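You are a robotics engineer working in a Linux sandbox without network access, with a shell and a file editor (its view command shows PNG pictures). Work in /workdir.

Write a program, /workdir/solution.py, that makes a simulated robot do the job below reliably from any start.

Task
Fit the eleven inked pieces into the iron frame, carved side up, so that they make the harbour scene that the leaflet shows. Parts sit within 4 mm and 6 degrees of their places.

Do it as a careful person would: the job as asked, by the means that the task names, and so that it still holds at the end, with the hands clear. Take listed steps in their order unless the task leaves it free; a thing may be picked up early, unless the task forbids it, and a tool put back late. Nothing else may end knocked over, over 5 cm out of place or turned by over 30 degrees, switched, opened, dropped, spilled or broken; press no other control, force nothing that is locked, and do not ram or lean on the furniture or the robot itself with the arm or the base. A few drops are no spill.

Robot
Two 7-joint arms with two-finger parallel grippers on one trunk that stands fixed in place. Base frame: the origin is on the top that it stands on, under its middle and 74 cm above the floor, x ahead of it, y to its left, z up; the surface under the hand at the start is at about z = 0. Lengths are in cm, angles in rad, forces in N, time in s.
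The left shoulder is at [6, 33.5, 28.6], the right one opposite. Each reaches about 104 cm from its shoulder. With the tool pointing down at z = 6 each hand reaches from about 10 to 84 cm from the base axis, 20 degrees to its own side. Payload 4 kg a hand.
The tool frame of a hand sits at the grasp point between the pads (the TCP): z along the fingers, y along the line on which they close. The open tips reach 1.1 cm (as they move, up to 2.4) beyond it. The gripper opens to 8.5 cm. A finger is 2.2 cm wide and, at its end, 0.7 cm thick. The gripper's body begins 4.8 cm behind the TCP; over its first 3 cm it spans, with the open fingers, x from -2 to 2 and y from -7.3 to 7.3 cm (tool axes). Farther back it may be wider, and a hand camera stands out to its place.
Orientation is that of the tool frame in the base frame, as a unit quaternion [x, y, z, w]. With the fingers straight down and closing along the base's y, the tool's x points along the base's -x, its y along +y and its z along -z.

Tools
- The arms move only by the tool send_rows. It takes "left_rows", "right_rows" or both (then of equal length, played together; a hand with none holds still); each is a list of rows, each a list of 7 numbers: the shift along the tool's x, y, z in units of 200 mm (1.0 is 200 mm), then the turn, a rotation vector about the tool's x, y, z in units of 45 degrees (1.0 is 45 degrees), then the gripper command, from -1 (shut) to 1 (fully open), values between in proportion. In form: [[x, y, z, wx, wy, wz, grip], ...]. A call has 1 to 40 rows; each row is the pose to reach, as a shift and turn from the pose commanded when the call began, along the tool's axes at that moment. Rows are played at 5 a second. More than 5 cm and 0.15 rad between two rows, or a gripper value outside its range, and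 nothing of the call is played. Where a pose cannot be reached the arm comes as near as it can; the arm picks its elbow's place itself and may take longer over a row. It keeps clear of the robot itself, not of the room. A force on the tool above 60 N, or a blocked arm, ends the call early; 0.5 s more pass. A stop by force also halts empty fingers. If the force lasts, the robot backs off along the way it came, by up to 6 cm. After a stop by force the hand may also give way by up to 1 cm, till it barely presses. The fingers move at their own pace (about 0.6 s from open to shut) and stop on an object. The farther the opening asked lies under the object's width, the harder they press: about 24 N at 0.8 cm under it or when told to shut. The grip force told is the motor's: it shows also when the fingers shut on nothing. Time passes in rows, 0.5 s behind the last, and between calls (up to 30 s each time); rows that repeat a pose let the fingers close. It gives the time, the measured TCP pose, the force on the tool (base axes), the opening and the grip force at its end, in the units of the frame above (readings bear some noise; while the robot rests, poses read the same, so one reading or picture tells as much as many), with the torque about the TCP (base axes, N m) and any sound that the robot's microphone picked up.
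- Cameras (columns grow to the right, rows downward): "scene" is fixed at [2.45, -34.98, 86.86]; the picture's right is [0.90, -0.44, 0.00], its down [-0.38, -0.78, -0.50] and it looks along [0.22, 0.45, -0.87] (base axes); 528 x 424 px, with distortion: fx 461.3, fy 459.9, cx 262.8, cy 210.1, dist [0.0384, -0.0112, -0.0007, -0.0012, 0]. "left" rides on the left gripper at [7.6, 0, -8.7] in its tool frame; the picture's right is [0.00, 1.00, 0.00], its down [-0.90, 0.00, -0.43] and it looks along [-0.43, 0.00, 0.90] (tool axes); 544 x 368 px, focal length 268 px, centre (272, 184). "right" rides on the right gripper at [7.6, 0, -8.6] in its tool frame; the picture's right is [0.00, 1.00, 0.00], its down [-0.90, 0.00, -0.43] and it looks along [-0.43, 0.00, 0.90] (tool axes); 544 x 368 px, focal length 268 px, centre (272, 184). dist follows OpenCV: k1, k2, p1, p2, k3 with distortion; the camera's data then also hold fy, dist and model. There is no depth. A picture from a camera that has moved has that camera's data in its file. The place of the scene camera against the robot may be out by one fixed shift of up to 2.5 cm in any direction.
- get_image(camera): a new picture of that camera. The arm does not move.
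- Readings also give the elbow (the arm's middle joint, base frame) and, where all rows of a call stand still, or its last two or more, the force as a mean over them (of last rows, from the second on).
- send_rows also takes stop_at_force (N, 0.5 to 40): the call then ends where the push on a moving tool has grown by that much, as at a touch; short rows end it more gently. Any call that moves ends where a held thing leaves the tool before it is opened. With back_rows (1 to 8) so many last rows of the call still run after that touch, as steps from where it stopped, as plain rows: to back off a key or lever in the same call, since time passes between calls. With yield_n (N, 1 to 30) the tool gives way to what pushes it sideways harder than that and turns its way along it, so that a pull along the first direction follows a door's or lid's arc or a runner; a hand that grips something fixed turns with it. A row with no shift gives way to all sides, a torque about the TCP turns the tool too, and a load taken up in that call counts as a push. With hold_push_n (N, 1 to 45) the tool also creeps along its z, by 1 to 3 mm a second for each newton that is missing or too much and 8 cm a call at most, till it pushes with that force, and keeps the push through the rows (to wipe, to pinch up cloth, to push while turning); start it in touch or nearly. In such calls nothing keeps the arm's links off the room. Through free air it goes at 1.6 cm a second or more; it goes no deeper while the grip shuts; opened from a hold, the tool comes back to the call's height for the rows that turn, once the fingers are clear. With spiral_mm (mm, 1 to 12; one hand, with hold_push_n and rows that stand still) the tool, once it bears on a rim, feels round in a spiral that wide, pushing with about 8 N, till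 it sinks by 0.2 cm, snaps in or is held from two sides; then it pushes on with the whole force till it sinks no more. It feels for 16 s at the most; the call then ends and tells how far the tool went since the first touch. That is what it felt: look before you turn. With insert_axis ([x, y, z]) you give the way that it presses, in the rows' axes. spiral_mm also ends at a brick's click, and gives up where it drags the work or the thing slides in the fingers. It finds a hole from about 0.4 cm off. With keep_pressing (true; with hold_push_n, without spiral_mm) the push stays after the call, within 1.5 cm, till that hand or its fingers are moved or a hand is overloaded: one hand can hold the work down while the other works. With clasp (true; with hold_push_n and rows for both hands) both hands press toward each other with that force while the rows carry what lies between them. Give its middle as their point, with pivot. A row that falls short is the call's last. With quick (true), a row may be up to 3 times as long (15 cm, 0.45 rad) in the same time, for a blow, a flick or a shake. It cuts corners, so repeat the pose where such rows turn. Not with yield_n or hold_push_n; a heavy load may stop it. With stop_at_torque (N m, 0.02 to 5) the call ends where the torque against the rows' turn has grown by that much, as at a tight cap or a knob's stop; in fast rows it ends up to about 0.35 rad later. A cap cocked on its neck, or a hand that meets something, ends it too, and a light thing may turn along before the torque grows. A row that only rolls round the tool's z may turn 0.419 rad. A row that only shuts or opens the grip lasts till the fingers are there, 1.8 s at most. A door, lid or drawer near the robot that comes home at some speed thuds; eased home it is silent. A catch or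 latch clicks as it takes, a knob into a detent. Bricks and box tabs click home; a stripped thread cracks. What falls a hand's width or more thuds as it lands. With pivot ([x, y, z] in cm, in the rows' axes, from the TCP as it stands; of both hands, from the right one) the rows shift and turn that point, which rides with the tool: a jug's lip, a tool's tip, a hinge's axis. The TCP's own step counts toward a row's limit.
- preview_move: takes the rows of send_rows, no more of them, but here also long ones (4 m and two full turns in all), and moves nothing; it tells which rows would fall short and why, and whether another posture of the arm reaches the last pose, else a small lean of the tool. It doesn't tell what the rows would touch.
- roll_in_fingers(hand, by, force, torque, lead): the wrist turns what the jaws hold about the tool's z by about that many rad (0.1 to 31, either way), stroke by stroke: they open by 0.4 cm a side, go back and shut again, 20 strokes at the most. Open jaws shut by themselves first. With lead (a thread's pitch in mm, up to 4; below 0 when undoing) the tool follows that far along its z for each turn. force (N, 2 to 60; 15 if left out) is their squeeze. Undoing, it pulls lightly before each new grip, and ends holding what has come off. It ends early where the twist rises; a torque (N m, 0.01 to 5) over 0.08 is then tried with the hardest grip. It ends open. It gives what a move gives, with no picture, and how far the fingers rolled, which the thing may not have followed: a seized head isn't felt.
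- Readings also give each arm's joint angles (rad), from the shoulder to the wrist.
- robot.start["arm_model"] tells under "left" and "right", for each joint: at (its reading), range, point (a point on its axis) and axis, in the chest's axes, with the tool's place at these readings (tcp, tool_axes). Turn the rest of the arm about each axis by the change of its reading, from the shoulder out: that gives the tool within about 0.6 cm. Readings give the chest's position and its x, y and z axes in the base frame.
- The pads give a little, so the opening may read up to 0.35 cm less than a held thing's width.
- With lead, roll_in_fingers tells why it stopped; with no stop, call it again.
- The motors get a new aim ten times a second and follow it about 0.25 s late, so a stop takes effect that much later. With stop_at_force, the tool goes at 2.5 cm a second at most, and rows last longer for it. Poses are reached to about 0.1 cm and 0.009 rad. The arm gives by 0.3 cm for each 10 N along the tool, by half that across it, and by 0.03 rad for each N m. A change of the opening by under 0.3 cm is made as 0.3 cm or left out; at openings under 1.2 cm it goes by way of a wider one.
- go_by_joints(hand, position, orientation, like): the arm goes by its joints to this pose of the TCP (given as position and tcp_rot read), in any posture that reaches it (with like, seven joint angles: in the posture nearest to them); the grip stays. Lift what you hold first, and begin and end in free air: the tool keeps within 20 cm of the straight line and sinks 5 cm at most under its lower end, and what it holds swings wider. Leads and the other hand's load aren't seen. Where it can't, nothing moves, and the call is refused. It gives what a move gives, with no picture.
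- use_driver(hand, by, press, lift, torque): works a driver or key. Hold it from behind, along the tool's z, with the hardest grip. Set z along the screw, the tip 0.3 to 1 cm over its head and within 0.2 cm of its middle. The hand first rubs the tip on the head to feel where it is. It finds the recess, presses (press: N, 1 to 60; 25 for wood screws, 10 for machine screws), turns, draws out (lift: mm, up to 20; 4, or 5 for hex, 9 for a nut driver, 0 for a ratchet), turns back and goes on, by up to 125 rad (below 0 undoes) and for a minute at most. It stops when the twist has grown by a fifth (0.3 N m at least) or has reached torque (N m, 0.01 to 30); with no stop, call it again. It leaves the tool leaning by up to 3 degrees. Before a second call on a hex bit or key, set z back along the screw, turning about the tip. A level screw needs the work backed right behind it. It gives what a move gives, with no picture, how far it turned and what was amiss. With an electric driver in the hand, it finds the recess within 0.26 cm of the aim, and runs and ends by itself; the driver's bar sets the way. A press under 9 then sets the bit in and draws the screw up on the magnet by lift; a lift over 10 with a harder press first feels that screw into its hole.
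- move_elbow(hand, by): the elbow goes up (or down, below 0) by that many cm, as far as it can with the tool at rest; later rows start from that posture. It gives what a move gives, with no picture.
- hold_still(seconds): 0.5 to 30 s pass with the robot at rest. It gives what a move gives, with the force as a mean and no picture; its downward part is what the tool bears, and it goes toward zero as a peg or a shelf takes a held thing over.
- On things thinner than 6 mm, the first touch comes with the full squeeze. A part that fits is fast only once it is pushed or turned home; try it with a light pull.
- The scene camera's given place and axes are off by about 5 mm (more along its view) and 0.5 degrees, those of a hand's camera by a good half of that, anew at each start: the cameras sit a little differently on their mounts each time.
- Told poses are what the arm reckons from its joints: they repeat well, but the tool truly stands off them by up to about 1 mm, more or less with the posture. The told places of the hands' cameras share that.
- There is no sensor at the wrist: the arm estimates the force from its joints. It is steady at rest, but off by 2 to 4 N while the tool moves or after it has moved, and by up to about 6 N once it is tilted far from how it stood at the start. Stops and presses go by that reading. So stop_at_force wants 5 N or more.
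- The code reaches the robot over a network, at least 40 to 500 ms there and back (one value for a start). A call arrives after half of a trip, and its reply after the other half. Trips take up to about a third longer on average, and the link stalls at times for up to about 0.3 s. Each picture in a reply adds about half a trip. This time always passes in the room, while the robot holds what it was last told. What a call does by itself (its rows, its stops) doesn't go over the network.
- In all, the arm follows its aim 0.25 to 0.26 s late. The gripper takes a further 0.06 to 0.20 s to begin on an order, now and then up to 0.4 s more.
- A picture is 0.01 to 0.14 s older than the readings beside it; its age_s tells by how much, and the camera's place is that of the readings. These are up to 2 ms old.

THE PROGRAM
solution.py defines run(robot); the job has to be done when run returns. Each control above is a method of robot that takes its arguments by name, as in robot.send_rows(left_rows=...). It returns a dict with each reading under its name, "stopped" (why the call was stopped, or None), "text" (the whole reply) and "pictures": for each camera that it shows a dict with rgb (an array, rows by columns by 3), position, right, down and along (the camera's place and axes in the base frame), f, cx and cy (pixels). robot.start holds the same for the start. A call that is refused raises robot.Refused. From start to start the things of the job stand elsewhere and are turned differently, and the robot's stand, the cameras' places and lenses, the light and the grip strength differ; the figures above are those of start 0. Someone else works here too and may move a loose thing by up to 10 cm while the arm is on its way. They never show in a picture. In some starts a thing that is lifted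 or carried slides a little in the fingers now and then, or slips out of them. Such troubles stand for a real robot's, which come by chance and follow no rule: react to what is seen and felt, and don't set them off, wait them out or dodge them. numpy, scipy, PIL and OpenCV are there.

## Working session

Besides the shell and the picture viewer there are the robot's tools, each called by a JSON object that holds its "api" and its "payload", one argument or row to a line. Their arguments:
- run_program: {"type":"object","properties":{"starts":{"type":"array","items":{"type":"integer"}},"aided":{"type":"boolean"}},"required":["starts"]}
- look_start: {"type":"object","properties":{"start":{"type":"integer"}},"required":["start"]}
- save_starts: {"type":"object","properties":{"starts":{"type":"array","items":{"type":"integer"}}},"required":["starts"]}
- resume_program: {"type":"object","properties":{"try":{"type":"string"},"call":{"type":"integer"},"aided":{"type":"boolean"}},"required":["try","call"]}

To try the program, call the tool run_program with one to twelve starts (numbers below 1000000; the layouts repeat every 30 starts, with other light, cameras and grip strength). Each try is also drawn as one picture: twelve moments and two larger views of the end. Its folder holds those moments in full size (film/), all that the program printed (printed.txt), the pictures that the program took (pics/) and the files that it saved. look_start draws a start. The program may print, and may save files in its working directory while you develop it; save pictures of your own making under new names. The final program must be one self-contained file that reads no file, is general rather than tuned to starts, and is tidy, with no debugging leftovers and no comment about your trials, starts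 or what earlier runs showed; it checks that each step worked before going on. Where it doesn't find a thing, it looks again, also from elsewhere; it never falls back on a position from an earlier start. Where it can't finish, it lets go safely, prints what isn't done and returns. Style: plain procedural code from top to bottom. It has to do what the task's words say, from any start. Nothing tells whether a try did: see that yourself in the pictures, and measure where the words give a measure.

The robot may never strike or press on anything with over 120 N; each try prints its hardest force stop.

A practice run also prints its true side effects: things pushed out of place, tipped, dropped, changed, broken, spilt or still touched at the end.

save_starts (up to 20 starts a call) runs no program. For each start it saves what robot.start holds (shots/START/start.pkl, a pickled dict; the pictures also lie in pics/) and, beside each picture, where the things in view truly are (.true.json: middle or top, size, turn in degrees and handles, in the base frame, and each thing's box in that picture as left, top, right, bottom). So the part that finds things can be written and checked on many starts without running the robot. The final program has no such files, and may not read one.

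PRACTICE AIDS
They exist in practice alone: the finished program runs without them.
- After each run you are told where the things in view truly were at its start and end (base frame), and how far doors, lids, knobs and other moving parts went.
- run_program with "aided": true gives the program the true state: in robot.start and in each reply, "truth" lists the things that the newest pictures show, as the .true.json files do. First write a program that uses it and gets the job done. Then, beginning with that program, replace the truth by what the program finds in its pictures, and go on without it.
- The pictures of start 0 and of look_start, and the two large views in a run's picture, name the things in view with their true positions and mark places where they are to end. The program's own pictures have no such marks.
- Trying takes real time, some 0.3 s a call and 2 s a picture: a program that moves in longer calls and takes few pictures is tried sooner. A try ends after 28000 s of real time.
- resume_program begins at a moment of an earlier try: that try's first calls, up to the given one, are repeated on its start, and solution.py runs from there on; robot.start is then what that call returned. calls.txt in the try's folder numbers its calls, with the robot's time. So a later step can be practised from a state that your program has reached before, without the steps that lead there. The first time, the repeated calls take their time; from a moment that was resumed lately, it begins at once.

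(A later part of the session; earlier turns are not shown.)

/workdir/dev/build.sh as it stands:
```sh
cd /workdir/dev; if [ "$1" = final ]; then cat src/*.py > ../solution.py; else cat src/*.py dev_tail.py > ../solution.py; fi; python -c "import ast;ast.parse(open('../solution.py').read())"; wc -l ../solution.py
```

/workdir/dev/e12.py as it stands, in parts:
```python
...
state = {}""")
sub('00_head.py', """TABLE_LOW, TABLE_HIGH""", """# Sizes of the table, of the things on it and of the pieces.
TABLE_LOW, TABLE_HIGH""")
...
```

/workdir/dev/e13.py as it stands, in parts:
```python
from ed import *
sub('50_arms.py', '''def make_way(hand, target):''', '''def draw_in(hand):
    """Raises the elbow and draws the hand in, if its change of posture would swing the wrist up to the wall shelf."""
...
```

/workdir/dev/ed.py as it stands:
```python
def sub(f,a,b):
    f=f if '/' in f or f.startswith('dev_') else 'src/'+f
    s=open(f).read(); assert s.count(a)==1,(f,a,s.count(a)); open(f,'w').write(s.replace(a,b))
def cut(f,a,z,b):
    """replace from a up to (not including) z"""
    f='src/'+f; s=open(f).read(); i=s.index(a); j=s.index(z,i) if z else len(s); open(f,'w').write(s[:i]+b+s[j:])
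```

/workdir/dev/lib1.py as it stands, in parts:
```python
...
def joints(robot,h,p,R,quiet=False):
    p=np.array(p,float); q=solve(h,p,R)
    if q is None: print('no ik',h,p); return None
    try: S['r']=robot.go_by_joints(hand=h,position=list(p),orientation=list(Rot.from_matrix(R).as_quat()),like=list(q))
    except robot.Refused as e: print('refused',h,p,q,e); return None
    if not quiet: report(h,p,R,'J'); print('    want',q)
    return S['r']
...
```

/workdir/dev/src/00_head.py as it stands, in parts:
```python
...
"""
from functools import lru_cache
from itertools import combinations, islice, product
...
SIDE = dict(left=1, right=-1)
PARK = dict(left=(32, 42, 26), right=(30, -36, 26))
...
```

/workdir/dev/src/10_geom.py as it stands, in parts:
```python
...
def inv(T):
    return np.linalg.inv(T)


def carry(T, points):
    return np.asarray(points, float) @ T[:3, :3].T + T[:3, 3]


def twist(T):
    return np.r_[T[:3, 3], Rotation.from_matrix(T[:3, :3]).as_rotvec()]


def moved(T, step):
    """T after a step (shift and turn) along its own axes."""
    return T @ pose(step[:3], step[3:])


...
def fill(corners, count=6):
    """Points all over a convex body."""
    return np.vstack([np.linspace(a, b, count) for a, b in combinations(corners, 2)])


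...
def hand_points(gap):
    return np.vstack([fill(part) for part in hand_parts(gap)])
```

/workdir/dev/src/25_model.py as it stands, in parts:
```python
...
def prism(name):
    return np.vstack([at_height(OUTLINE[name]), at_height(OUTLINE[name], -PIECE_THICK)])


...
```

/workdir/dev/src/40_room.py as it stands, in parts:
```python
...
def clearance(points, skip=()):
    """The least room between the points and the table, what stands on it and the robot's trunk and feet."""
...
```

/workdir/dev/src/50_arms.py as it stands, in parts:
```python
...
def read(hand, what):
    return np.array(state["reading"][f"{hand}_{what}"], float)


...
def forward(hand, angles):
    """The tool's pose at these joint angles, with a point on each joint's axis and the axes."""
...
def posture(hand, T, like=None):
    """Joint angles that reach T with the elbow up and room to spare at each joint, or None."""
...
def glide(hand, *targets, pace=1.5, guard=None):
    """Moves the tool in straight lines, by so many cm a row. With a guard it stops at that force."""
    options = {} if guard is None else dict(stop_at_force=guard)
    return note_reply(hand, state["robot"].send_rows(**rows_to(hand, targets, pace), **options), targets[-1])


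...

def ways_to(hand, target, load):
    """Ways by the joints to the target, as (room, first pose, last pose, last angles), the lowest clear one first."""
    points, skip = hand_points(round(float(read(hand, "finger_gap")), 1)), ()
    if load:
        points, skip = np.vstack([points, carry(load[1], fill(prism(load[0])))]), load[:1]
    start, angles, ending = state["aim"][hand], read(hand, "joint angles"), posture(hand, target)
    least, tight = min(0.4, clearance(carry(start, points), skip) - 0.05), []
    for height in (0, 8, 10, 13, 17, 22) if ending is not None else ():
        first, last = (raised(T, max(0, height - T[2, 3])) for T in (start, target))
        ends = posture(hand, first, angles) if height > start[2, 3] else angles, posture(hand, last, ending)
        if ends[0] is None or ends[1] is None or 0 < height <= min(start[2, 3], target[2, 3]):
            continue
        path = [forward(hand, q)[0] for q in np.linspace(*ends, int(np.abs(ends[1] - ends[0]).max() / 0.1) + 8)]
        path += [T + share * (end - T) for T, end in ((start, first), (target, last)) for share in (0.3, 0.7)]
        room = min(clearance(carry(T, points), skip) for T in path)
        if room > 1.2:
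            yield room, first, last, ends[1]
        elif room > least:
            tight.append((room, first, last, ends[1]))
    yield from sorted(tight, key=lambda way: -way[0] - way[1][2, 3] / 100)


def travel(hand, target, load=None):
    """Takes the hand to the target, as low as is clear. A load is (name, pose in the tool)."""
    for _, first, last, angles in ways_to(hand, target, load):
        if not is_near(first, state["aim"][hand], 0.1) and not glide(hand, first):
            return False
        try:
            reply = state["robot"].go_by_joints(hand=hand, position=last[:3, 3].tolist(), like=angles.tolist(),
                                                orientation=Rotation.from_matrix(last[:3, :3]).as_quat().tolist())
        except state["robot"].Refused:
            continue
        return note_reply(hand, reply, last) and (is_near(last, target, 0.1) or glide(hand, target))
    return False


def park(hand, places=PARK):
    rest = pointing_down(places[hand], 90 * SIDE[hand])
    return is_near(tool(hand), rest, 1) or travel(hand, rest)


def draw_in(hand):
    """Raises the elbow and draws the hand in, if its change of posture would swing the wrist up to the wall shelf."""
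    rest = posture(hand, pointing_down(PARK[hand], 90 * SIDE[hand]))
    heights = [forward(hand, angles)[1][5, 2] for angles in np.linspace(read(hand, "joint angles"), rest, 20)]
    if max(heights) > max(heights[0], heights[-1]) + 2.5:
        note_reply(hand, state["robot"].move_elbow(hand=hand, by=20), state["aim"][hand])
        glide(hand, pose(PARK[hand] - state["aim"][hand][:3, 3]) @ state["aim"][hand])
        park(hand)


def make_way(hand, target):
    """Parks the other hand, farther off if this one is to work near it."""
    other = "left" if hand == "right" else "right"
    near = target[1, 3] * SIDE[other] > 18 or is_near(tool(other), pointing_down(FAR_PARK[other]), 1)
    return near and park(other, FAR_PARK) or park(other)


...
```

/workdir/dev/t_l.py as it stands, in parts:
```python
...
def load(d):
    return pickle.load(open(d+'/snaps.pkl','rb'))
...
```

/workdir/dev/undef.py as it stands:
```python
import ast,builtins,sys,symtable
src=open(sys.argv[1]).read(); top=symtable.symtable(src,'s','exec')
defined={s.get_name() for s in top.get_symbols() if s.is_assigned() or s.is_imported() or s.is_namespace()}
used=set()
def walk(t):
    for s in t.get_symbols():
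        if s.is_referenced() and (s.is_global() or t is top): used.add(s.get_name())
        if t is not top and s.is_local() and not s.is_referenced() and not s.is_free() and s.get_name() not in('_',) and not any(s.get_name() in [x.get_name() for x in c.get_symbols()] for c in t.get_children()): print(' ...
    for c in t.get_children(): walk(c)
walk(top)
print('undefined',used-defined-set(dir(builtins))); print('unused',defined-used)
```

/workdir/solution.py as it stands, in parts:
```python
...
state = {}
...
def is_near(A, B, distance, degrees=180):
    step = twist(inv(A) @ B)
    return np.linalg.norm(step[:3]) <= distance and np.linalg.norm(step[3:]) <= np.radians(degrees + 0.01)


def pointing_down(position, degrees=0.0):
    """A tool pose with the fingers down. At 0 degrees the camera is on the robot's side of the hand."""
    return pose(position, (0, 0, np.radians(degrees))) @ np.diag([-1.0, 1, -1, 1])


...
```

{"api": "run_program", "payload": {
  "starts": [42,9],
  "aided": true
}}

```text
start 42: the program ran to its end; ended at 47 s after 20 calls; force stops 0; side effects: none; picture: runs/019_start42/film.png
truly, at the start (base frame, cm): iron frame middle [35.0, 14.0, 1.6], turned -90.0 degrees; reed piece middle [36.5, -4.9, 2.0], turned -37.0 degrees; wave piece middle [49.9, 46.6, 2.0], turned -168.0 degrees; fish piece middle [15.4, -13.8, 1.1], turned -168.0 degrees; pebble piece middle [41.9, 35.0, 2.0], turned 169.0 degrees; hill piece middle [24.7, 38.6, 2.0], turned -22.0 degrees; boat piece middle [42.5, -18.5, 2.0], turned 9.0 degrees; tower piece middle [48.5, 10.0, 2.0], turned -36.0 degrees; cloud piece middle [47.5, 2.0, 2.0], turned -146.0 degrees; gull piece middle [22.8, 24.0, 1.8], turned -91.0 degrees; sun piece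 middle [21.0, -3.4, 1.5], turned 148.0 degrees; ray piece middle [33.8, 49.5, 1.7], turned 126.0 degrees; puzzle block leaflet middle [63.8, 14.0, 13.3], turned -90.0 degrees; puzzle work board middle [37.5, 14.0, 0.5], turned -90.0 degrees; yellow t-shirt middle [47.2, -34.7, 3.5], its own corners (two of the hem, then the upper outer ends) [[39.5, -35.4, 0.5], [46.7, -34.5, 0.6], [52.3, -44.8, 0.5], [41.8, -27.2, 0.5]], the middle of its top edge [55.8, -37.1, 0.9], 21% lying open; washing tub middle [47.0, -36.0, 4.3], turned -90.0 degrees
truly, at the end (base frame, cm): iron frame middle [35.0, 14.0, 1.6], turned -90.0 degrees; reed piece middle [36.5, -4.9, 2.0], turned -37.0 degrees; wave piece middle [49.9, 46.6, 2.0], turned -168.0 degrees; fish piece middle [15.4, -13.8, 1.1], turned -168.0 degrees; pebble piece middle [41.9, 35.0, 2.0], turned 169.0 degrees; hill piece middle [24.7, 38.6, 2.0], turned -22.0 degrees; boat piece middle [42.5, -18.5, 2.0], turned 9.0 degrees; tower piece middle [48.5, 10.0, 2.0], turned -36.0 degrees; cloud piece middle [47.5, 2.0, 2.0], turned -146.0 degrees; gull piece middle [22.8, 24.0, 1.8], turned -91.0 degrees; sun piece middle [21.0, -3.4, 1.5], turned 148.0 degrees; ray piece middle [33.8, 49.5, 1.7], turned 126.0 degrees; yellow t-shirt middle [47.2, -34.7, 3.5], its own corners (two of the hem, then the upper outer ends) [[39.5, -35.4, 0.5], [46.7, -34.5, 0.6], [52.3, -44.8, 0.5], [41.8, -27.2, 0.5]], the middle of its top edge [55.8, -37.1, 0.9], 21% lying open; washing tub middle [47.0, -36.0, 4.3], turned -90.0 degrees; puzzle work board middle [37.5, 14.0, 0.5], turned -90.0 degrees
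left 3.2 True None [46.86 27.51 26.75] [ 2.85 -0.31  2.65  1.67  0.15  1.21  2.91] [18.39 34.9  68.8 ]
left 6.9 True None [31.97 42.04 25.97] [ 1.36 -0.45  1.28  2.07  0.45  1.24  2.88] [ 3.31 50.49 66.71]
right 8.5 True None [ 44.32 -12.05  28.66] [ 0.23  0.36 -0.39  1.52  0.14  1.29  2.52] [ 20.2  -30.32  68.09]
right 13.8 True None [ 29.93 -35.91  26.05] [ 0.85 -0.2   0.83  2.14  0.16  1.14  3.05] [  1.37 -39.31  69.9 ]
left 21.1 True None [35.02  0.01 26.04] [ 0.83  0.35 -0.03  1.58  0.01  1.21  0.72] [16.19 22.7  68.1 ]
left 23.7 True None [28.95 14.06 25.99] [ 0.68  0.03 -0.    1.99 -0.01  1.12  0.89] [ 7.4 32.6 70.6]
left 26.8 True None [34.98 28.07 25.95] [ 0.38  0.02  0.23  2.   -0.01  1.12  1.42] [ 7.2  33.09 70.59]
left 30.1 True None [32.02 41.98 25.99] [-0.27 -0.02  0.07  2.04 -0.    1.12  1.92] [ 5.1  33.31 70.68]
The frame was not found.
Not done. These pieces are not in place: cloud, gull, sun, ray, hill, boat, tower, reed, wave, fish, pebble

start 9: the program ran to its end; ended at 42 s after 20 calls; force stops 0; side effects: none; picture: runs/019_start9/film.png
truly, at the start (base frame, cm): iron frame middle [32.5, -0.5, 1.6], turned 163.0 degrees; reed piece middle [38.3, -16.7, 2.0], turned -81.0 degrees; wave piece middle [51.9, 34.8, 1.7], turned 65.0 degrees; fish piece middle [30.2, -37.8, 1.1], turned 177.0 degrees; pebble piece middle [38.0, 16.3, 2.0], turned -101.0 degrees; hill piece middle [25.2, 26.4, 2.0], turned -175.0 degrees; boat piece middle [45.4, -33.5, 2.0], turned -169.0 degrees; tower piece middle [47.5, 16.4, 2.0], turned -97.0 degrees; cloud piece middle [48.8, 4.1, 2.0], turned -34.0 degrees; gull piece middle [25.7, 15.4, 2.0], turned -159.0 degrees; ray piece middle [49.1, 26.8, 2.0], turned -170.0 degrees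; puzzle work board middle [38.1, -0.2, 0.5], turned -89.0 degrees; puzzle block leaflet middle [63.8, -1.0, 13.3], turned -90.0 degrees; yellow t-shirt middle [47.2, -49.7, 3.5], its own corners (two of the hem, then the upper outer ends) [[39.5, -50.4, 0.5], [46.7, -49.5, 0.6], [52.3, -59.8, 0.5], [41.8, -42.2, 0.5]], the middle of its top edge [55.8, -52.1, 0.9], 21% lying open; washing tub middle [47.0, -51.0, 4.3], turned -90.0 degrees
truly, at the end (base frame, cm): iron frame middle [32.5, -0.5, 1.6], turned 163.0 degrees; reed piece middle [38.3, -16.7, 2.0], turned -81.0 degrees; wave piece middle [51.9, 34.8, 1.7], turned 65.0 degrees; fish piece middle [30.2, -37.8, 1.1], turned 177.0 degrees; pebble piece middle [38.0, 16.3, 2.0], turned -101.0 degrees; hill piece middle [25.2, 26.4, 2.0], turned -175.0 degrees; boat piece middle [45.4, -33.5, 2.0], turned -169.0 degrees; tower piece middle [47.5, 16.4, 2.0], turned -97.0 degrees; cloud piece middle [48.8, 4.1, 2.0], turned -34.0 degrees; gull piece middle [25.7, 15.4, 2.0], turned -159.0 degrees; ray piece middle [49.1, 26.8, 2.0], turned -170.0 degrees; yellow t-shirt middle [47.2, -49.7, 3.5], its own corners (two of the hem, then the upper outer ends) [[39.5, -50.4, 0.5], [46.7, -49.5, 0.6], [52.3, -59.8, 0.5], [41.8, -42.2, 0.5]], the middle of its top edge [55.8, -52.1, 0.9], 21% lying open; washing tub middle [47.0, -51.0, 4.3], turned -90.0 degrees; puzzle work board middle [38.1, -0.2, 0.5], turned -89.0 degrees
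left 0.9 True None [37.44  3.84 33.89] [ 0.7   0.28 -0.05  1.42  0.02  1.44  2.38] [15.31 25.78 69.  ]
left 7.3 True None [31.96 42.09 25.97] [ 1.28 -0.35  1.3   2.07  0.37  1.19  3.01] [ 3.01 46.81 68.3 ]
right 9.5 True None [ 35.89 -28.68  35.5 ] [ 1.45 -0.14  1.17  1.75  0.13  1.45  2.84] [  6.31 -38.5   70.31]
right 11.9 True None [ 29.98 -36.    25.97] [ 1.34 -0.41  1.09  2.14  0.38  1.22  2.72] [  3.22 -48.79  67.5 ]
left 19.4 True None [34.99  0.01 25.95] [ 0.84  0.35 -0.02  1.58  0.01  1.21  0.72] [16.19 22.5  67.99]
left 21.6 True None [29.02 14.04 26.  ] [0.69 0.04 0.01 1.99 0.   1.12 0.89] [ 7.49 32.52 70.61]
left 24.3 True None [34.96 28.   25.98] [ 0.4   0.02  0.24  2.   -0.01  1.12  1.41] [ 7.19 33.11 70.59]
left 27.2 True None [32.02 42.02 25.99] [-0.24 -0.02  0.1   2.04 -0.    1.12  1.91] [ 5.11 33.32 70.7 ]
right 34.2 True None [35.02  0.02 25.96] [ 0.83  0.35 -0.03  1.58  0.01  1.21  0.71] [ 16.2  -22.6   67.99]
The frame was not found.
Not done. These pieces are not in place: cloud, gull, sun, ray, hill, boat, tower, reed, wave, fish, pebble
```

```bash
cd /workdir/dev; cat > e14.py <<'E'
from ed import *
cut('50_arms.py', 'def travel(', 'def park(', '''def swing(hand, target, angles):
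    """Goes to the target by the joints, into the posture nearest to these angles."""
    reply = state["robot"].go_by_joints(hand=hand, position=target[:3, 3].tolist(), like=angles.tolist(),
                                        orientation=Rotation.from_matrix(target[:3, :3]).as_quat().tolist())
    return note_reply(hand, reply, target)


def travel(hand, target, load=None):
    """Takes the hand to the target, as low as is clear. A load is (name, pose in the tool)."""
    for _, first, last, angles in ways_to(hand, target, load):
        if not is_near(first, state["aim"][hand], 0.1) and not glide(hand, first):
            return False
        with suppress(state["robot"].Refused):
            return swing(hand, last, angles) and (is_near(last, target, 0.1) or glide(hand, target))
    return False


''')
cut('50_arms.py', 'def draw_in(', 'def make_way(', '''def draw_in(hand):
    """Raises the elbow and folds the arm, if a plain change of posture would lift the wrist toward the wall shelf."""
    rest = pointing_down(PARK[hand], 90 * SIDE[hand])
    ending = posture(hand, rest)
    heights = [forward(hand, angles)[1][5, 2] for angles in np.linspace(read(hand, "joint angles"), ending, 20)]
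    if max(heights) > max(heights[0], heights[-1]) + 2:
        with suppress(state["robot"].Refused):
            note_reply(hand, state["robot"].move_elbow(hand=hand, by=20), state["aim"][hand])
            folded = np.where([0, 1, 0, 1, 1, 1, 0], ending, read(hand, "joint angles"))
            swing(hand, forward(hand, folded)[0], folded)
        travel(hand, rest)


''')
sub('00_head.py', "from functools", "from contextlib import suppress\nfrom functools")
E
python e14.py; sh build.sh; sed -i 's/max(heights\[0\], heights\[-1\]) + 2:/0:/' ../solution.py; cat >> ../solution.py <<'E'

def survey():
    for hand in SIDE:
        draw_in(hand)
    return False
_nr = note_reply
def note_reply(hand, reply, target):
    q = read(hand, 'joint angles'); r = _nr(hand, reply, target)
    p = np.array([forward(hand, a)[1][5] for a in np.linspace(q, read(hand, 'joint angles'), 20)])
    print(hand, reply['t'], r, reply['stopped'], read(hand, 'position'), read(hand, 'joint angles'), read(hand, 'elbow'), 'top', p[p[:, 2].argmax()])
    return r
E
```

```text
1621 ../solution.py
```

{"api": "run_program", "payload": {
  "starts": [42,9],
  "aided": true
}}

```text
start 42: the program ran to its end; ended at 22 s after 6 calls; force stops 0; side effects: none; picture: runs/020_start42/film.png
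truly, at the start (base frame, cm): iron frame middle [35.0, 14.0, 1.6], turned -90.0 degrees; reed piece middle [36.5, -4.9, 2.0], turned -37.0 degrees; wave piece middle [49.9, 46.6, 2.0], turned -168.0 degrees; fish piece middle [15.4, -13.8, 1.1], turned -168.0 degrees; pebble piece middle [41.9, 35.0, 2.0], turned 169.0 degrees; hill piece middle [24.7, 38.6, 2.0], turned -22.0 degrees; boat piece middle [42.5, -18.5, 2.0], turned 9.0 degrees; tower piece middle [48.5, 10.0, 2.0], turned -36.0 degrees; cloud piece middle [47.5, 2.0, 2.0], turned -146.0 degrees; gull piece middle [22.8, 24.0, 1.8], turned -91.0 degrees; sun piece middle [21.0, -3.4, 1.5], turned 148.0 degrees; ray piece middle [33.8, 49.5, 1.7], turned 126.0 degrees; puzzle block leaflet middle [63.8, 14.0, 13.3], turned -90.0 degrees; puzzle work board middle [37.5, 14.0, 0.5], turned -90.0 degrees; yellow t-shirt middle [47.2, -34.7, 3.5], its own corners (two of the hem, then the upper outer ends) [[39.5, -35.4, 0.5], [46.7, -34.5, 0.6], [52.3, -44.8, 0.5], [41.8, -27.2, 0.5]], the middle of its top edge [55.8, -37.1, 0.9], 21% lying open; washing tub middle [47.0, -36.0, 4.3], turned -90.0 degrees
truly, at the end (base frame, cm): iron frame middle [35.0, 14.0, 1.6], turned -90.0 degrees; reed piece middle [36.5, -4.9, 2.0], turned -37.0 degrees; wave piece middle [49.9, 46.6, 2.0], turned -168.0 degrees; fish piece middle [15.4, -13.8, 1.1], turned -168.0 degrees; pebble piece middle [41.9, 35.0, 2.0], turned 169.0 degrees; hill piece middle [24.7, 38.6, 2.0], turned -22.0 degrees; boat piece middle [42.5, -18.5, 2.0], turned 9.0 degrees; tower piece middle [48.5, 10.0, 2.0], turned -36.0 degrees; cloud piece middle [47.5, 2.0, 2.0], turned -146.0 degrees; gull piece middle [22.8, 24.0, 1.8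], turned -91.0 degrees; sun piece middle [21.0, -3.4, 1.5], turned 148.0 degrees; ray piece middle [33.8, 49.5, 1.7], turned 126.0 degrees; yellow t-shirt middle [47.2, -34.7, 3.5], its own corners (two of the hem, then the upper outer ends) [[39.5, -35.4, 0.5], [46.7, -34.5, 0.6], [52.3, -44.8, 0.5], [41.8, -27.2, 0.5]], the middle of its top edge [55.8, -37.1, 0.9], 21% lying open; washing tub middle [47.0, -36.0, 4.3], turned -90.0 degrees; puzzle work board middle [37.5, 14.0, 0.5], turned -90.0 degrees
left 3.2 True None [46.86 27.51 26.75] [ 2.85 -0.31  2.65  1.67  0.15  1.21  2.91] [18.39 34.9  68.8 ] top [46.89 27.51 57.73]
left 5.2 True None [32.93 25.15 25.02] [ 2.7  -0.02  2.5   2.05 -0.    1.12  2.91] [ 6.9  31.59 70.71] top [45.51 27.3  57.75]
left 13.9 True None [31.97 41.94 25.98] [-0.13 -0.02  0.2   2.05  0.01  1.12  1.9 ] [ 5.1  33.41 70.69] top [32.01 42.   56.93]
right 15.7 True None [ 44.32 -12.05  28.65] [ 0.25  0.35 -0.36  1.52  0.13  1.29  2.53] [ 19.97 -30.11  68.2 ] top [ 44.35 -12.06  59.63]
right 18.3 True None [ 25.53 -19.43  25.81] [ 0.2  -0.1  -0.4   2.12 -0.01  1.12  2.54] [  1.6  -34.5   70.41] top [ 41.33 -12.92  59.74]
right 21.7 True None [ 29.99 -36.03  26.  ] [-0.2  -0.1  -0.05  2.11 -0.01  1.13  1.72] [  1.78 -32.7   70.5 ] top [ 29.96 -36.28  56.91]
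The frame was not found.
Not done. These pieces are not in place: cloud, gull, sun, ray, hill, boat, tower, reed, wave, fish, pebble

start 9: the program ran to its end; ended at 16 s after 6 calls; force stops 0; side effects: none; picture: runs/020_start9/film.png
truly, at the start (base frame, cm): iron frame middle [32.5, -0.5, 1.6], turned 163.0 degrees; reed piece middle [38.3, -16.7, 2.0], turned -81.0 degrees; wave piece middle [51.9, 34.8, 1.7], turned 65.0 degrees; fish piece middle [30.2, -37.8, 1.1], turned 177.0 degrees; pebble piece middle [38.0, 16.3, 2.0], turned -101.0 degrees; hill piece middle [25.2, 26.4, 2.0], turned -175.0 degrees; boat piece middle [45.4, -33.5, 2.0], turned -169.0 degrees; tower piece middle [47.5, 16.4, 2.0], turned -97.0 degrees; cloud piece middle [48.8, 4.1, 2.0], turned -34.0 degrees; gull piece middle [25.7, 15.4, 2.0], turned -159.0 degrees; ray piece middle [49.1, 26.8, 2.0], turned -170.0 degrees; puzzle work board middle [38.1, -0.2, 0.5], turned -89.0 degrees; puzzle block leaflet middle [63.8, -1.0, 13.3], turned -90.0 degrees; yellow t-shirt middle [47.2, -49.7, 3.5], its own corners (two of the hem, then the upper outer ends) [[39.5, -50.4, 0.5], [46.7, -49.5, 0.6], [52.3, -59.8, 0.5], [41.8, -42.2, 0.5]], the middle of its top edge [55.8, -52.1, 0.9], 21% lying open; washing tub middle [47.0, -51.0, 4.3], turned -90.0 degrees
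truly, at the end (base frame, cm): iron frame middle [32.5, -0.5, 1.6], turned 163.0 degrees; reed piece middle [38.3, -16.7, 2.0], turned -81.0 degrees; wave piece middle [51.9, 34.8, 1.7], turned 65.0 degrees; fish piece middle [30.2, -37.8, 1.1], turned 177.0 degrees; pebble piece middle [38.0, 16.3, 2.0], turned -101.0 degrees; hill piece middle [25.2, 26.4, 2.0], turned -175.0 degrees; boat piece middle [45.4, -33.5, 2.0], turned -169.0 degrees; tower piece middle [47.5, 16.4, 2.0], turned -97.0 degrees; cloud piece middle [48.8, 4.1, 2.0], turned -34.0 degrees; gull piece middle [25.7, 15.4, 2.0], turned -159.0 degrees; ray piece middle [49.1, 26.8, 2.0], turned -170.0 degrees; yellow t-shirt middle [47.2, -49.7, 3.5], its own corners (two of the hem, then the upper outer ends) [[39.5, -50.4, 0.5], [46.7, -49.5, 0.6], [52.3, -59.8, 0.5], [41.8, -42.2, 0.5]], the middle of its top edge [55.8, -52.1, 0.9], 21% lying open; washing tub middle [47.0, -51.0, 4.3], turned -90.0 degrees; puzzle work board middle [38.1, -0.2, 0.5], turned -89.0 degrees
left 0.9 True None [37.44  3.84 33.89] [ 0.7   0.28 -0.05  1.42  0.02  1.44  2.38] [15.31 25.78 69.  ] top [37.43  3.9  64.86]
left 3.4 True None [25.81 14.01 26.  ] [ 0.67 -0.02 -0.09  2.04 -0.    1.12  2.38] [ 5.7  33.89 70.7 ] top [37.43  3.9  64.86]
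left 6.8 True None [31.99 42.04 25.97] [-0.27 -0.02  0.07  2.04 -0.    1.12  1.91] [ 5.2  33.3  70.71] top [25.78 14.04 56.99]
right 9.0 True None [ 35.89 -28.68  35.5 ] [ 1.45 -0.14  1.17  1.75  0.13  1.45  2.84] [  6.2  -38.59  70.3 ] top [ 34.85 -28.89  67.28]
right 10.9 True None [ 29.72 -24.85  24.71] [ 1.46 -0.11  1.17  2.12  0.01  1.13  2.83] [  6.5  -36.91  70.49] top [ 35.86 -28.74  66.49]
right 15.7 True None [ 30.02 -36.02  26.  ] [-0.05 -0.1   0.07  2.12  0.01  1.13  1.69] [  1.69 -33.28  70.39] top [ 29.99 -35.98  56.98]
The frame was not found.
Not done. These pieces are not in place: cloud, gull, sun, ray, hill, boat, tower, reed, wave, fish, pebble
```

```bash
cd /workdir/dev; sh build.sh; for a in "47 205 320" "51 236 310"; do set -- $a; echo == $1; awk -v a=$2 -v b=$3 '$1+0>=a && $1+0<=b' ../runs/016_start$1/log.txt | grep -v "picture\|nudge\|advance" | sed 's/  */ /g; s/ err None.*//; s/ true None//; s/stopped in//; s/(right hand).*//' | cut -c1-175 | uniq; done
```

```text
1621 ../solution.py
== 47
 213.8 review gull <21.93 25.50 2.65 h78.2 s18.7>
 213.8 pick right gull (False, 0, (1.2, -12, 0, 1.6, 0))
 220.6 pick -> <-0.09 -0.04 1.12 h179.9 s-11.9> 
 220.6 set_down right gull <-0.09 -0.04 1.12 h179.9 s-11.9>
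 220.6 see_load view gull <-0.09 -0.04 1.12 h179.9 s-11.9> -> <-0.10 -0.08 0.99 h179.9 s-11.7> delta <-0.01 -0.03 0.13 h-0.0 s0.3>
 225.2 REFUSED go_by_joints it found no way there; nothing moved
 228.0 REFUSED go_by_joints it found no way there; nothing moved
 230.0 REFUSED go_by_joints it found no way there; nothing moved
 231.3 REFUSED go_by_joints it found no way there; nothing moved
 232.8 REFUSED go_by_joints it found no way there; nothing moved
 232.8 travel right <27.25 24.68 8.45 h-101.7 s-11.7> (gull <-0.10 -0.08 0.99 h179.9 s-11.7>) -> False 
 236.5 REFUSED go_by_joints it found no way there; nothing moved
 238.1 REFUSED go_by_joints it found no way there; nothing moved
 239.6 REFUSED go_by_joints it found no way there; nothing moved
 241.0 REFUSED go_by_joints it found no way there; nothing moved
 241.0 travel right <29.25 24.68 8.45 h-101.7 s-11.7> (gull <-0.10 -0.08 0.99 h179.9 s-11.7>) -> False 
 243.2 REFUSED go_by_joints it found no way there; nothing moved
 244.6 REFUSED go_by_joints it found no way there; nothing moved
 244.6 travel right <27.25 26.68 8.45 h-101.7 s-11.7> (gull <-0.10 -0.08 0.99 h179.9 s-11.7>) -> False 
 248.5 REFUSED go_by_joints it found no way there; nothing moved
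 250.1 REFUSED go_by_joints it found no way there; nothing moved
 251.5 REFUSED go_by_joints it found no way there; nothing moved
 253.0 REFUSED go_by_joints it found no way there; nothing moved
 253.0 travel right <29.25 26.68 8.45 h-101.7 s-11.7> (gull <-0.10 -0.08 0.99 h179.9 s-11.7>) -> False 
 257.0 REFUSED go_by_joints it found no way there; nothing moved
 258.6 REFUSED go_by_joints it found no way there; nothing moved
 258.6 travel right <39.25 32.68 8.45 h-101.7 s-11.7> (gull <-0.10 -0.08 0.99 h179.9 s-11.7>) -> False 
 261.7 REFUSED go_by_joints it found no way there; nothing moved
 261.7 travel right <37.25 34.68 8.45 h-101.7 s-11.7> (gull <-0.10 -0.08 0.99 h179.9 s-11.7>) -> False 
 261.7 STOP call 109 send_rows  row 33 
 270.4 glide right <20.31 24.83 1.00 h-97.9 s-22.1> -> False 
 273.4 set_down -> None 
 273.4 review gull <20.88 25.13 2.10 h77.8 s0.0>
 273.4 best_grasp gull <20.88 25.13 2.10 h77.8 s0.0> 0 -> (right (False, 180, (0.7, 0, 0, 1.4, 0)))
 273.4 travel right <20.89 25.18 8.61 h77.8 s-0.0> -> False 
 273.4 best_grasp gull <20.88 25.13 2.10 h77.8 s0.0> 1 -> (right (False, 180, (0.44999999999999996, 0, 0, 1.4, 0)))
 273.4 travel right <20.89 25.18 8.86 h77.8 s-0.0> -> False 
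 273.4 best_grasp gull <20.88 25.13 2.10 h77.8 s0.0> 2 -> (right (False, 0, (0.7, 0, 0, 1.4, 0)))
 273.4 travel right <20.89 25.18 8.61 h-102.2 s-0.0> -> False 
 273.4 best_grasp gull <20.88 25.13 2.10 h77.8 s0.0> 3 -> (right (False, 0, (0.44999999999999996, 0, 0, 1.4, 0)))
 273.4 travel right <20.89 25.18 8.86 h-102.2 s-0.0> -> False 
 273.4 best_grasp gull <20.88 25.13 2.10 h77.8 s0.0> 4 -> (right (False, 180, (0.7, 0, 0, 0.8, 0)))
 273.4 travel right <20.89 25.18 8.61 h77.8 s-0.0> -> False 
 273.4 best_grasp gull <20.88 25.13 2.10 h77.8 s0.0> 5 -> (right (False, 0, (0.7, 0, 0, 0.8, 0)))
 273.4 travel right <20.89 25.18 8.61 h-102.2 s-0.0> -> False 
 273.4 best_grasp gull <20.88 25.13 2.10 h77.8 s0.0> 6 -> (right (False, 270, (1.2, 0, 0, 1.6, 0)))
 291.4 review gull <20.84 25.06 2.10 h77.8 s0.0>
 291.4 pick right gull (False, 270, (1.2, 0, 0, 1.6, 0))
 298.2 pick -> <0.01 -0.05 1.01 h91.3 s-0.1> 
 298.2 set_down right gull <0.01 -0.05 1.01 h91.3 s-0.1>
 298.2 see_load view gull <0.01 -0.05 1.01 h91.3 s-0.1> -> <0.01 -0.04 0.96 h91.5 s-0.1> delta <0.01 -0.00 0.06 h-0.2 s0.0>
 305.9 see_load view gull <0.01 -0.04 0.96 h91.5 s-0.1> -> <0.04 -0.05 0.83 h91.2 s-0.7> delta <-0.02 0.03 0.12 h0.3 s0.7>
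 312.1 set_down -> None 
 312.1 review gull <27.43 24.99 3.00 h77.1 s0.0>
 312.1 best_grasp gull <27.43 24.99 3.00 h77.1 s0.0> 0 -> (right (False, 180, (0.7, 0, 0, 1.4, 0)))
 319.3 review gull <27.34 24.93 3.00 h77.2 s0.0>
 319.3 pick right gull (False, 180, (0.7, 0, 0, 1.4, 0))
== 51
 244.3 review gull <17.29 22.74 2.78 h58.8 s15.0>
 244.3 pick right gull (False, 180, (1.2, 12, 0, 1.6, 0))
 251.3 pick -> <0.02 0.01 1.14 h-0.0 s-12.0> 
 251.3 set_down right gull <0.02 0.01 1.14 h-0.0 s-12.0>
 251.3 see_load view gull <0.02 0.01 1.14 h-0.0 s-12.0> -> <-0.00 0.01 1.14 h-0.0 s-12.0> delta <-0.02 0.00 -0.00 h-0.0 s0.3>
 253.9 glide right <15.61 21.97 22.00 h61.7 s-23.2> -> False 
 253.9 travel right <22.43 24.77 8.62 h57.2 s-12.0> (gull <-0.00 0.01 1.14 h-0.0 s-12.0>) -> False 
 255.2 glide right <15.56 21.99 22.00 h61.7 s-23.2> -> False 
 255.2 travel right <24.43 24.77 8.62 h57.2 s-12.0> (gull <-0.00 0.01 1.14 h-0.0 s-12.0>) -> False 
 256.4 glide right <15.57 21.97 22.00 h61.7 s-23.2> -> False 
 256.4 travel right <22.43 26.77 8.62 h57.2 s-12.0> (gull <-0.00 0.01 1.14 h-0.0 s-12.0>) -> False 
 257.8 glide right <15.57 21.97 22.00 h61.7 s-23.2> -> False 
 257.8 travel right <26.43 24.77 8.62 h57.2 s-12.0> (gull <-0.00 0.01 1.14 h-0.0 s-12.0>) -> False 
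 259.1 glide right <15.57 21.97 22.00 h61.7 s-23.2> -> False 
 259.1 travel right <28.43 22.77 8.62 h57.2 s-12.0> (gull <-0.00 0.01 1.14 h-0.0 s-12.0>) -> False 
 260.4 glide right <15.57 21.97 22.00 h61.7 s-23.2> -> False 
 260.4 travel right <24.43 26.77 8.62 h57.2 s-12.0> (gull <-0.00 0.01 1.14 h-0.0 s-12.0>) -> False 
 260.4 STOP call 78 send_rows  row 25 
 266.1 glide right <15.57 21.97 1.00 h61.7 s-23.2> -> False 
 269.0 set_down -> None 
 269.0 review gull <16.04 22.45 2.63 h56.9 s17.0>
 269.0 best_grasp gull <16.04 22.45 2.63 h56.9 s17.0> 0 -> (right (False, 90, (1.2, -12, 0, 1.6, 0)))
 280.8 review gull <15.99 22.46 2.58 h57.0 s15.4>
 280.8 pick right gull (False, 90, (1.2, -12, 0, 1.6, 0))
 287.3 pick -> <-0.04 0.05 1.13 h-88.7 s-12.1> 
 287.3 set_down right gull <-0.04 0.05 1.13 h-88.7 s-12.1>
 287.3 see_load view gull <-0.04 0.05 1.13 h-88.7 s-12.1> -> <-0.05 -0.02 1.06 h-88.1 s-12.3> delta <0.07 -0.00 0.08 h-0.7 s0.5>
 290.1 see_load view gull <-0.05 -0.02 1.06 h-88.1 s-12.3> -> <-0.06 0.05 1.06 h-88.2 s-12.0> delta <-0.06 0.01 -0.00 h0.0 s0.3>
 296.3 set_down -> None 
 296.3 review gull <22.60 24.97 3.00 h56.6 s0.0>
 296.3 best_grasp gull <22.60 24.97 3.00 h56.6 s0.0> 0 -> (right (False, 180, (0.7, 0, 0, 1.4, 0)))
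 302.7 review gull <22.62 24.90 3.00 h56.7 s0.0>
 302.7 pick right gull (False, 180, (0.7, 0, 0, 1.4, 0))
 307.6 see_load view gull <-0.06 0.02 1.51 h0.1 s-0.1> -> <-0.06 -0.03 1.45 h0.3 s-0.3> delta <0.01 0.04 0.06 h-0.2 s0.2>
 310.0 pick -> <-0.11 -0.03 1.51 h0.4 s-0.1> 
 310.0 place right gull <-0.11 -0.03 1.51 h0.4 s-0.1>
```

```bash
cd /workdir/dev; cat > e15.py <<'E'
from ed import *
cut('50_arms.py', 'def ways_to(', '    for height in (0, 8', '''def room_along(hand, path, load):
    """The least room around the hand and its load at these poses. A load is (name, pose in the tool) or None."""
    points, skip = hand_points(round(float(read(hand, "finger_gap")), 1)), ()
    if load:
        points, skip = np.vstack([points, carry(load[1], fill(prism(load[0])))]), load[:1]
    return min(clearance(carry(T, points), skip) for T in path)


def ways_to(hand, target, load):
    """Ways by the joints to the target, as (room, first pose, last pose, last angles), the lowest clear one first."""
    start, angles, ending = state["aim"][hand], read(hand, "joint angles"), posture(hand, target)
    least, tight = min(0.4, room_along(hand, [start], load) - 0.05), []
''')
sub('50_arms.py', "room = min(clearance(carry(T, points), skip) for T in path)\n        if", "room = room_along(hand, path, load)\n        if")
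sub('50_arms.py', '''    """Takes the hand to the target, as low as is clear. A load is (name, pose in the tool)."""
''', '''    """Takes the hand to the target: straight if it is near and nothing is in between, else by the joints."""
    start = state["aim"][hand]
    if is_near(start, target, 12, 25):
        line = [moved(start, step) for step in np.linspace(0, twist(inv(start) @ target), 12)]
        if room_along(hand, line, load) > min(0.6, room_along(hand, [start, target], load) - 0.05):
            return glide(hand, target)
''')
E
python e15.py; sh build.sh; sed -n '/^def room_along/,/^def park/p' src/50_arms.py
```

```text
1631 ../solution.py
def room_along(hand, path, load):
    """The least room around the hand and its load at these poses. A load is (name, pose in the tool) or None."""
    points, skip = hand_points(round(float(read(hand, "finger_gap")), 1)), ()
    if load:
        points, skip = np.vstack([points, carry(load[1], fill(prism(load[0])))]), load[:1]
    return min(clearance(carry(T, points), skip) for T in path)


def ways_to(hand, target, load):
    """Ways by the joints to the target, as (room, first pose, last pose, last angles), the lowest clear one first."""
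    start, angles, ending = state["aim"][hand], read(hand, "joint angles"), posture(hand, target)
    least, tight = min(0.4, room_along(hand, [start], load) - 0.05), []
    for height in (0, 8, 10, 13, 17, 22) if ending is not None else ():
        first, last = (raised(T, max(0, height - T[2, 3])) for T in (start, target))
        ends = posture(hand, first, angles) if height > start[2, 3] else angles, posture(hand, last, ending)
        if ends[0] is None or ends[1] is None or 0 < height <= min(start[2, 3], target[2, 3]):
            continue
        path = [forward(hand, q)[0] for q in np.linspace(*ends, int(np.abs(ends[1] - ends[0]).max() / 0.1) + 8)]
        path += [T + share * (end - T) for T, end in ((start, first), (target, last)) for share in (0.3, 0.7)]
        room = room_along(hand, path, load)
        if room > 1.2:
            yield room, first, last, ends[1]
        elif room > least:
            tight.append((room, first, last, ends[1]))
    yield from sorted(tight, key=lambda way: -way[0] - way[1][2, 3] / 100)


def swing(hand, target, angles):
    """Goes to the target by the joints, into the posture nearest to these angles."""
    reply = state["robot"].go_by_joints(hand=hand, position=target[:3, 3].tolist(), like=angles.tolist(),
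                                        orientation=Rotation.from_matrix(target[:3, :3]).as_quat().tolist())
    return note_reply(hand, reply, target)


def travel(hand, target, load=None):
    """Takes the hand to the target: straight if it is near and nothing is in between, else by the joints."""
    start = state["aim"][hand]
    if is_near(start, target, 12, 25):
        line = [moved(start, step) for step in np.linspace(0, twist(inv(start) @ target), 12)]
        if room_along(hand, line, load) > min(0.6, room_along(hand, [start, target], load) - 0.05):
            return glide(hand, target)
    for _, first, last, angles in ways_to(hand, target, load):
        if not is_near(first, state["aim"][hand], 0.1) and not glide(hand, first):
            return False
        with suppress(state["robot"].Refused):
            return swing(hand, last, angles) and (is_near(last, target, 0.1) or glide(hand, target))
    return False


def park(hand, places=PARK):
```

```bash
cd /workdir/dev; cat > e16.py <<'E'
from ed import *
cut('50_arms.py', 'def travel(', '    for _, first, last', '''def is_short_way(hand, target, load):
    """Whether the target is near, also for the joints, and the straight line to it is no tighter than its ends."""
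    start, angles = state["aim"][hand], read(hand, "joint angles")
    ending = posture(hand, target, angles) if is_near(start, target, 12, 25) else None
    if ending is None or np.abs(ending - angles).max() > 1:
        return False
    rooms = [room_along(hand, [moved(start, step)], load) for step in np.linspace(0, twist(inv(start) @ target), 12)]
    return min(rooms) > min(1.2, rooms[0], max(rooms[-1], 0.45)) - 0.05


def travel(hand, target, load=None):
    """Takes the hand to the target: straight if that is a short way, else by the joints."""
    if is_short_way(hand, target, load):
        return glide(hand, target)
''')
E
python e16.py; sh build.sh; python undef.py ../solution.py | grep -v local
```

```text
1638 ../solution.py
undefined set()
unused {'_'}
```

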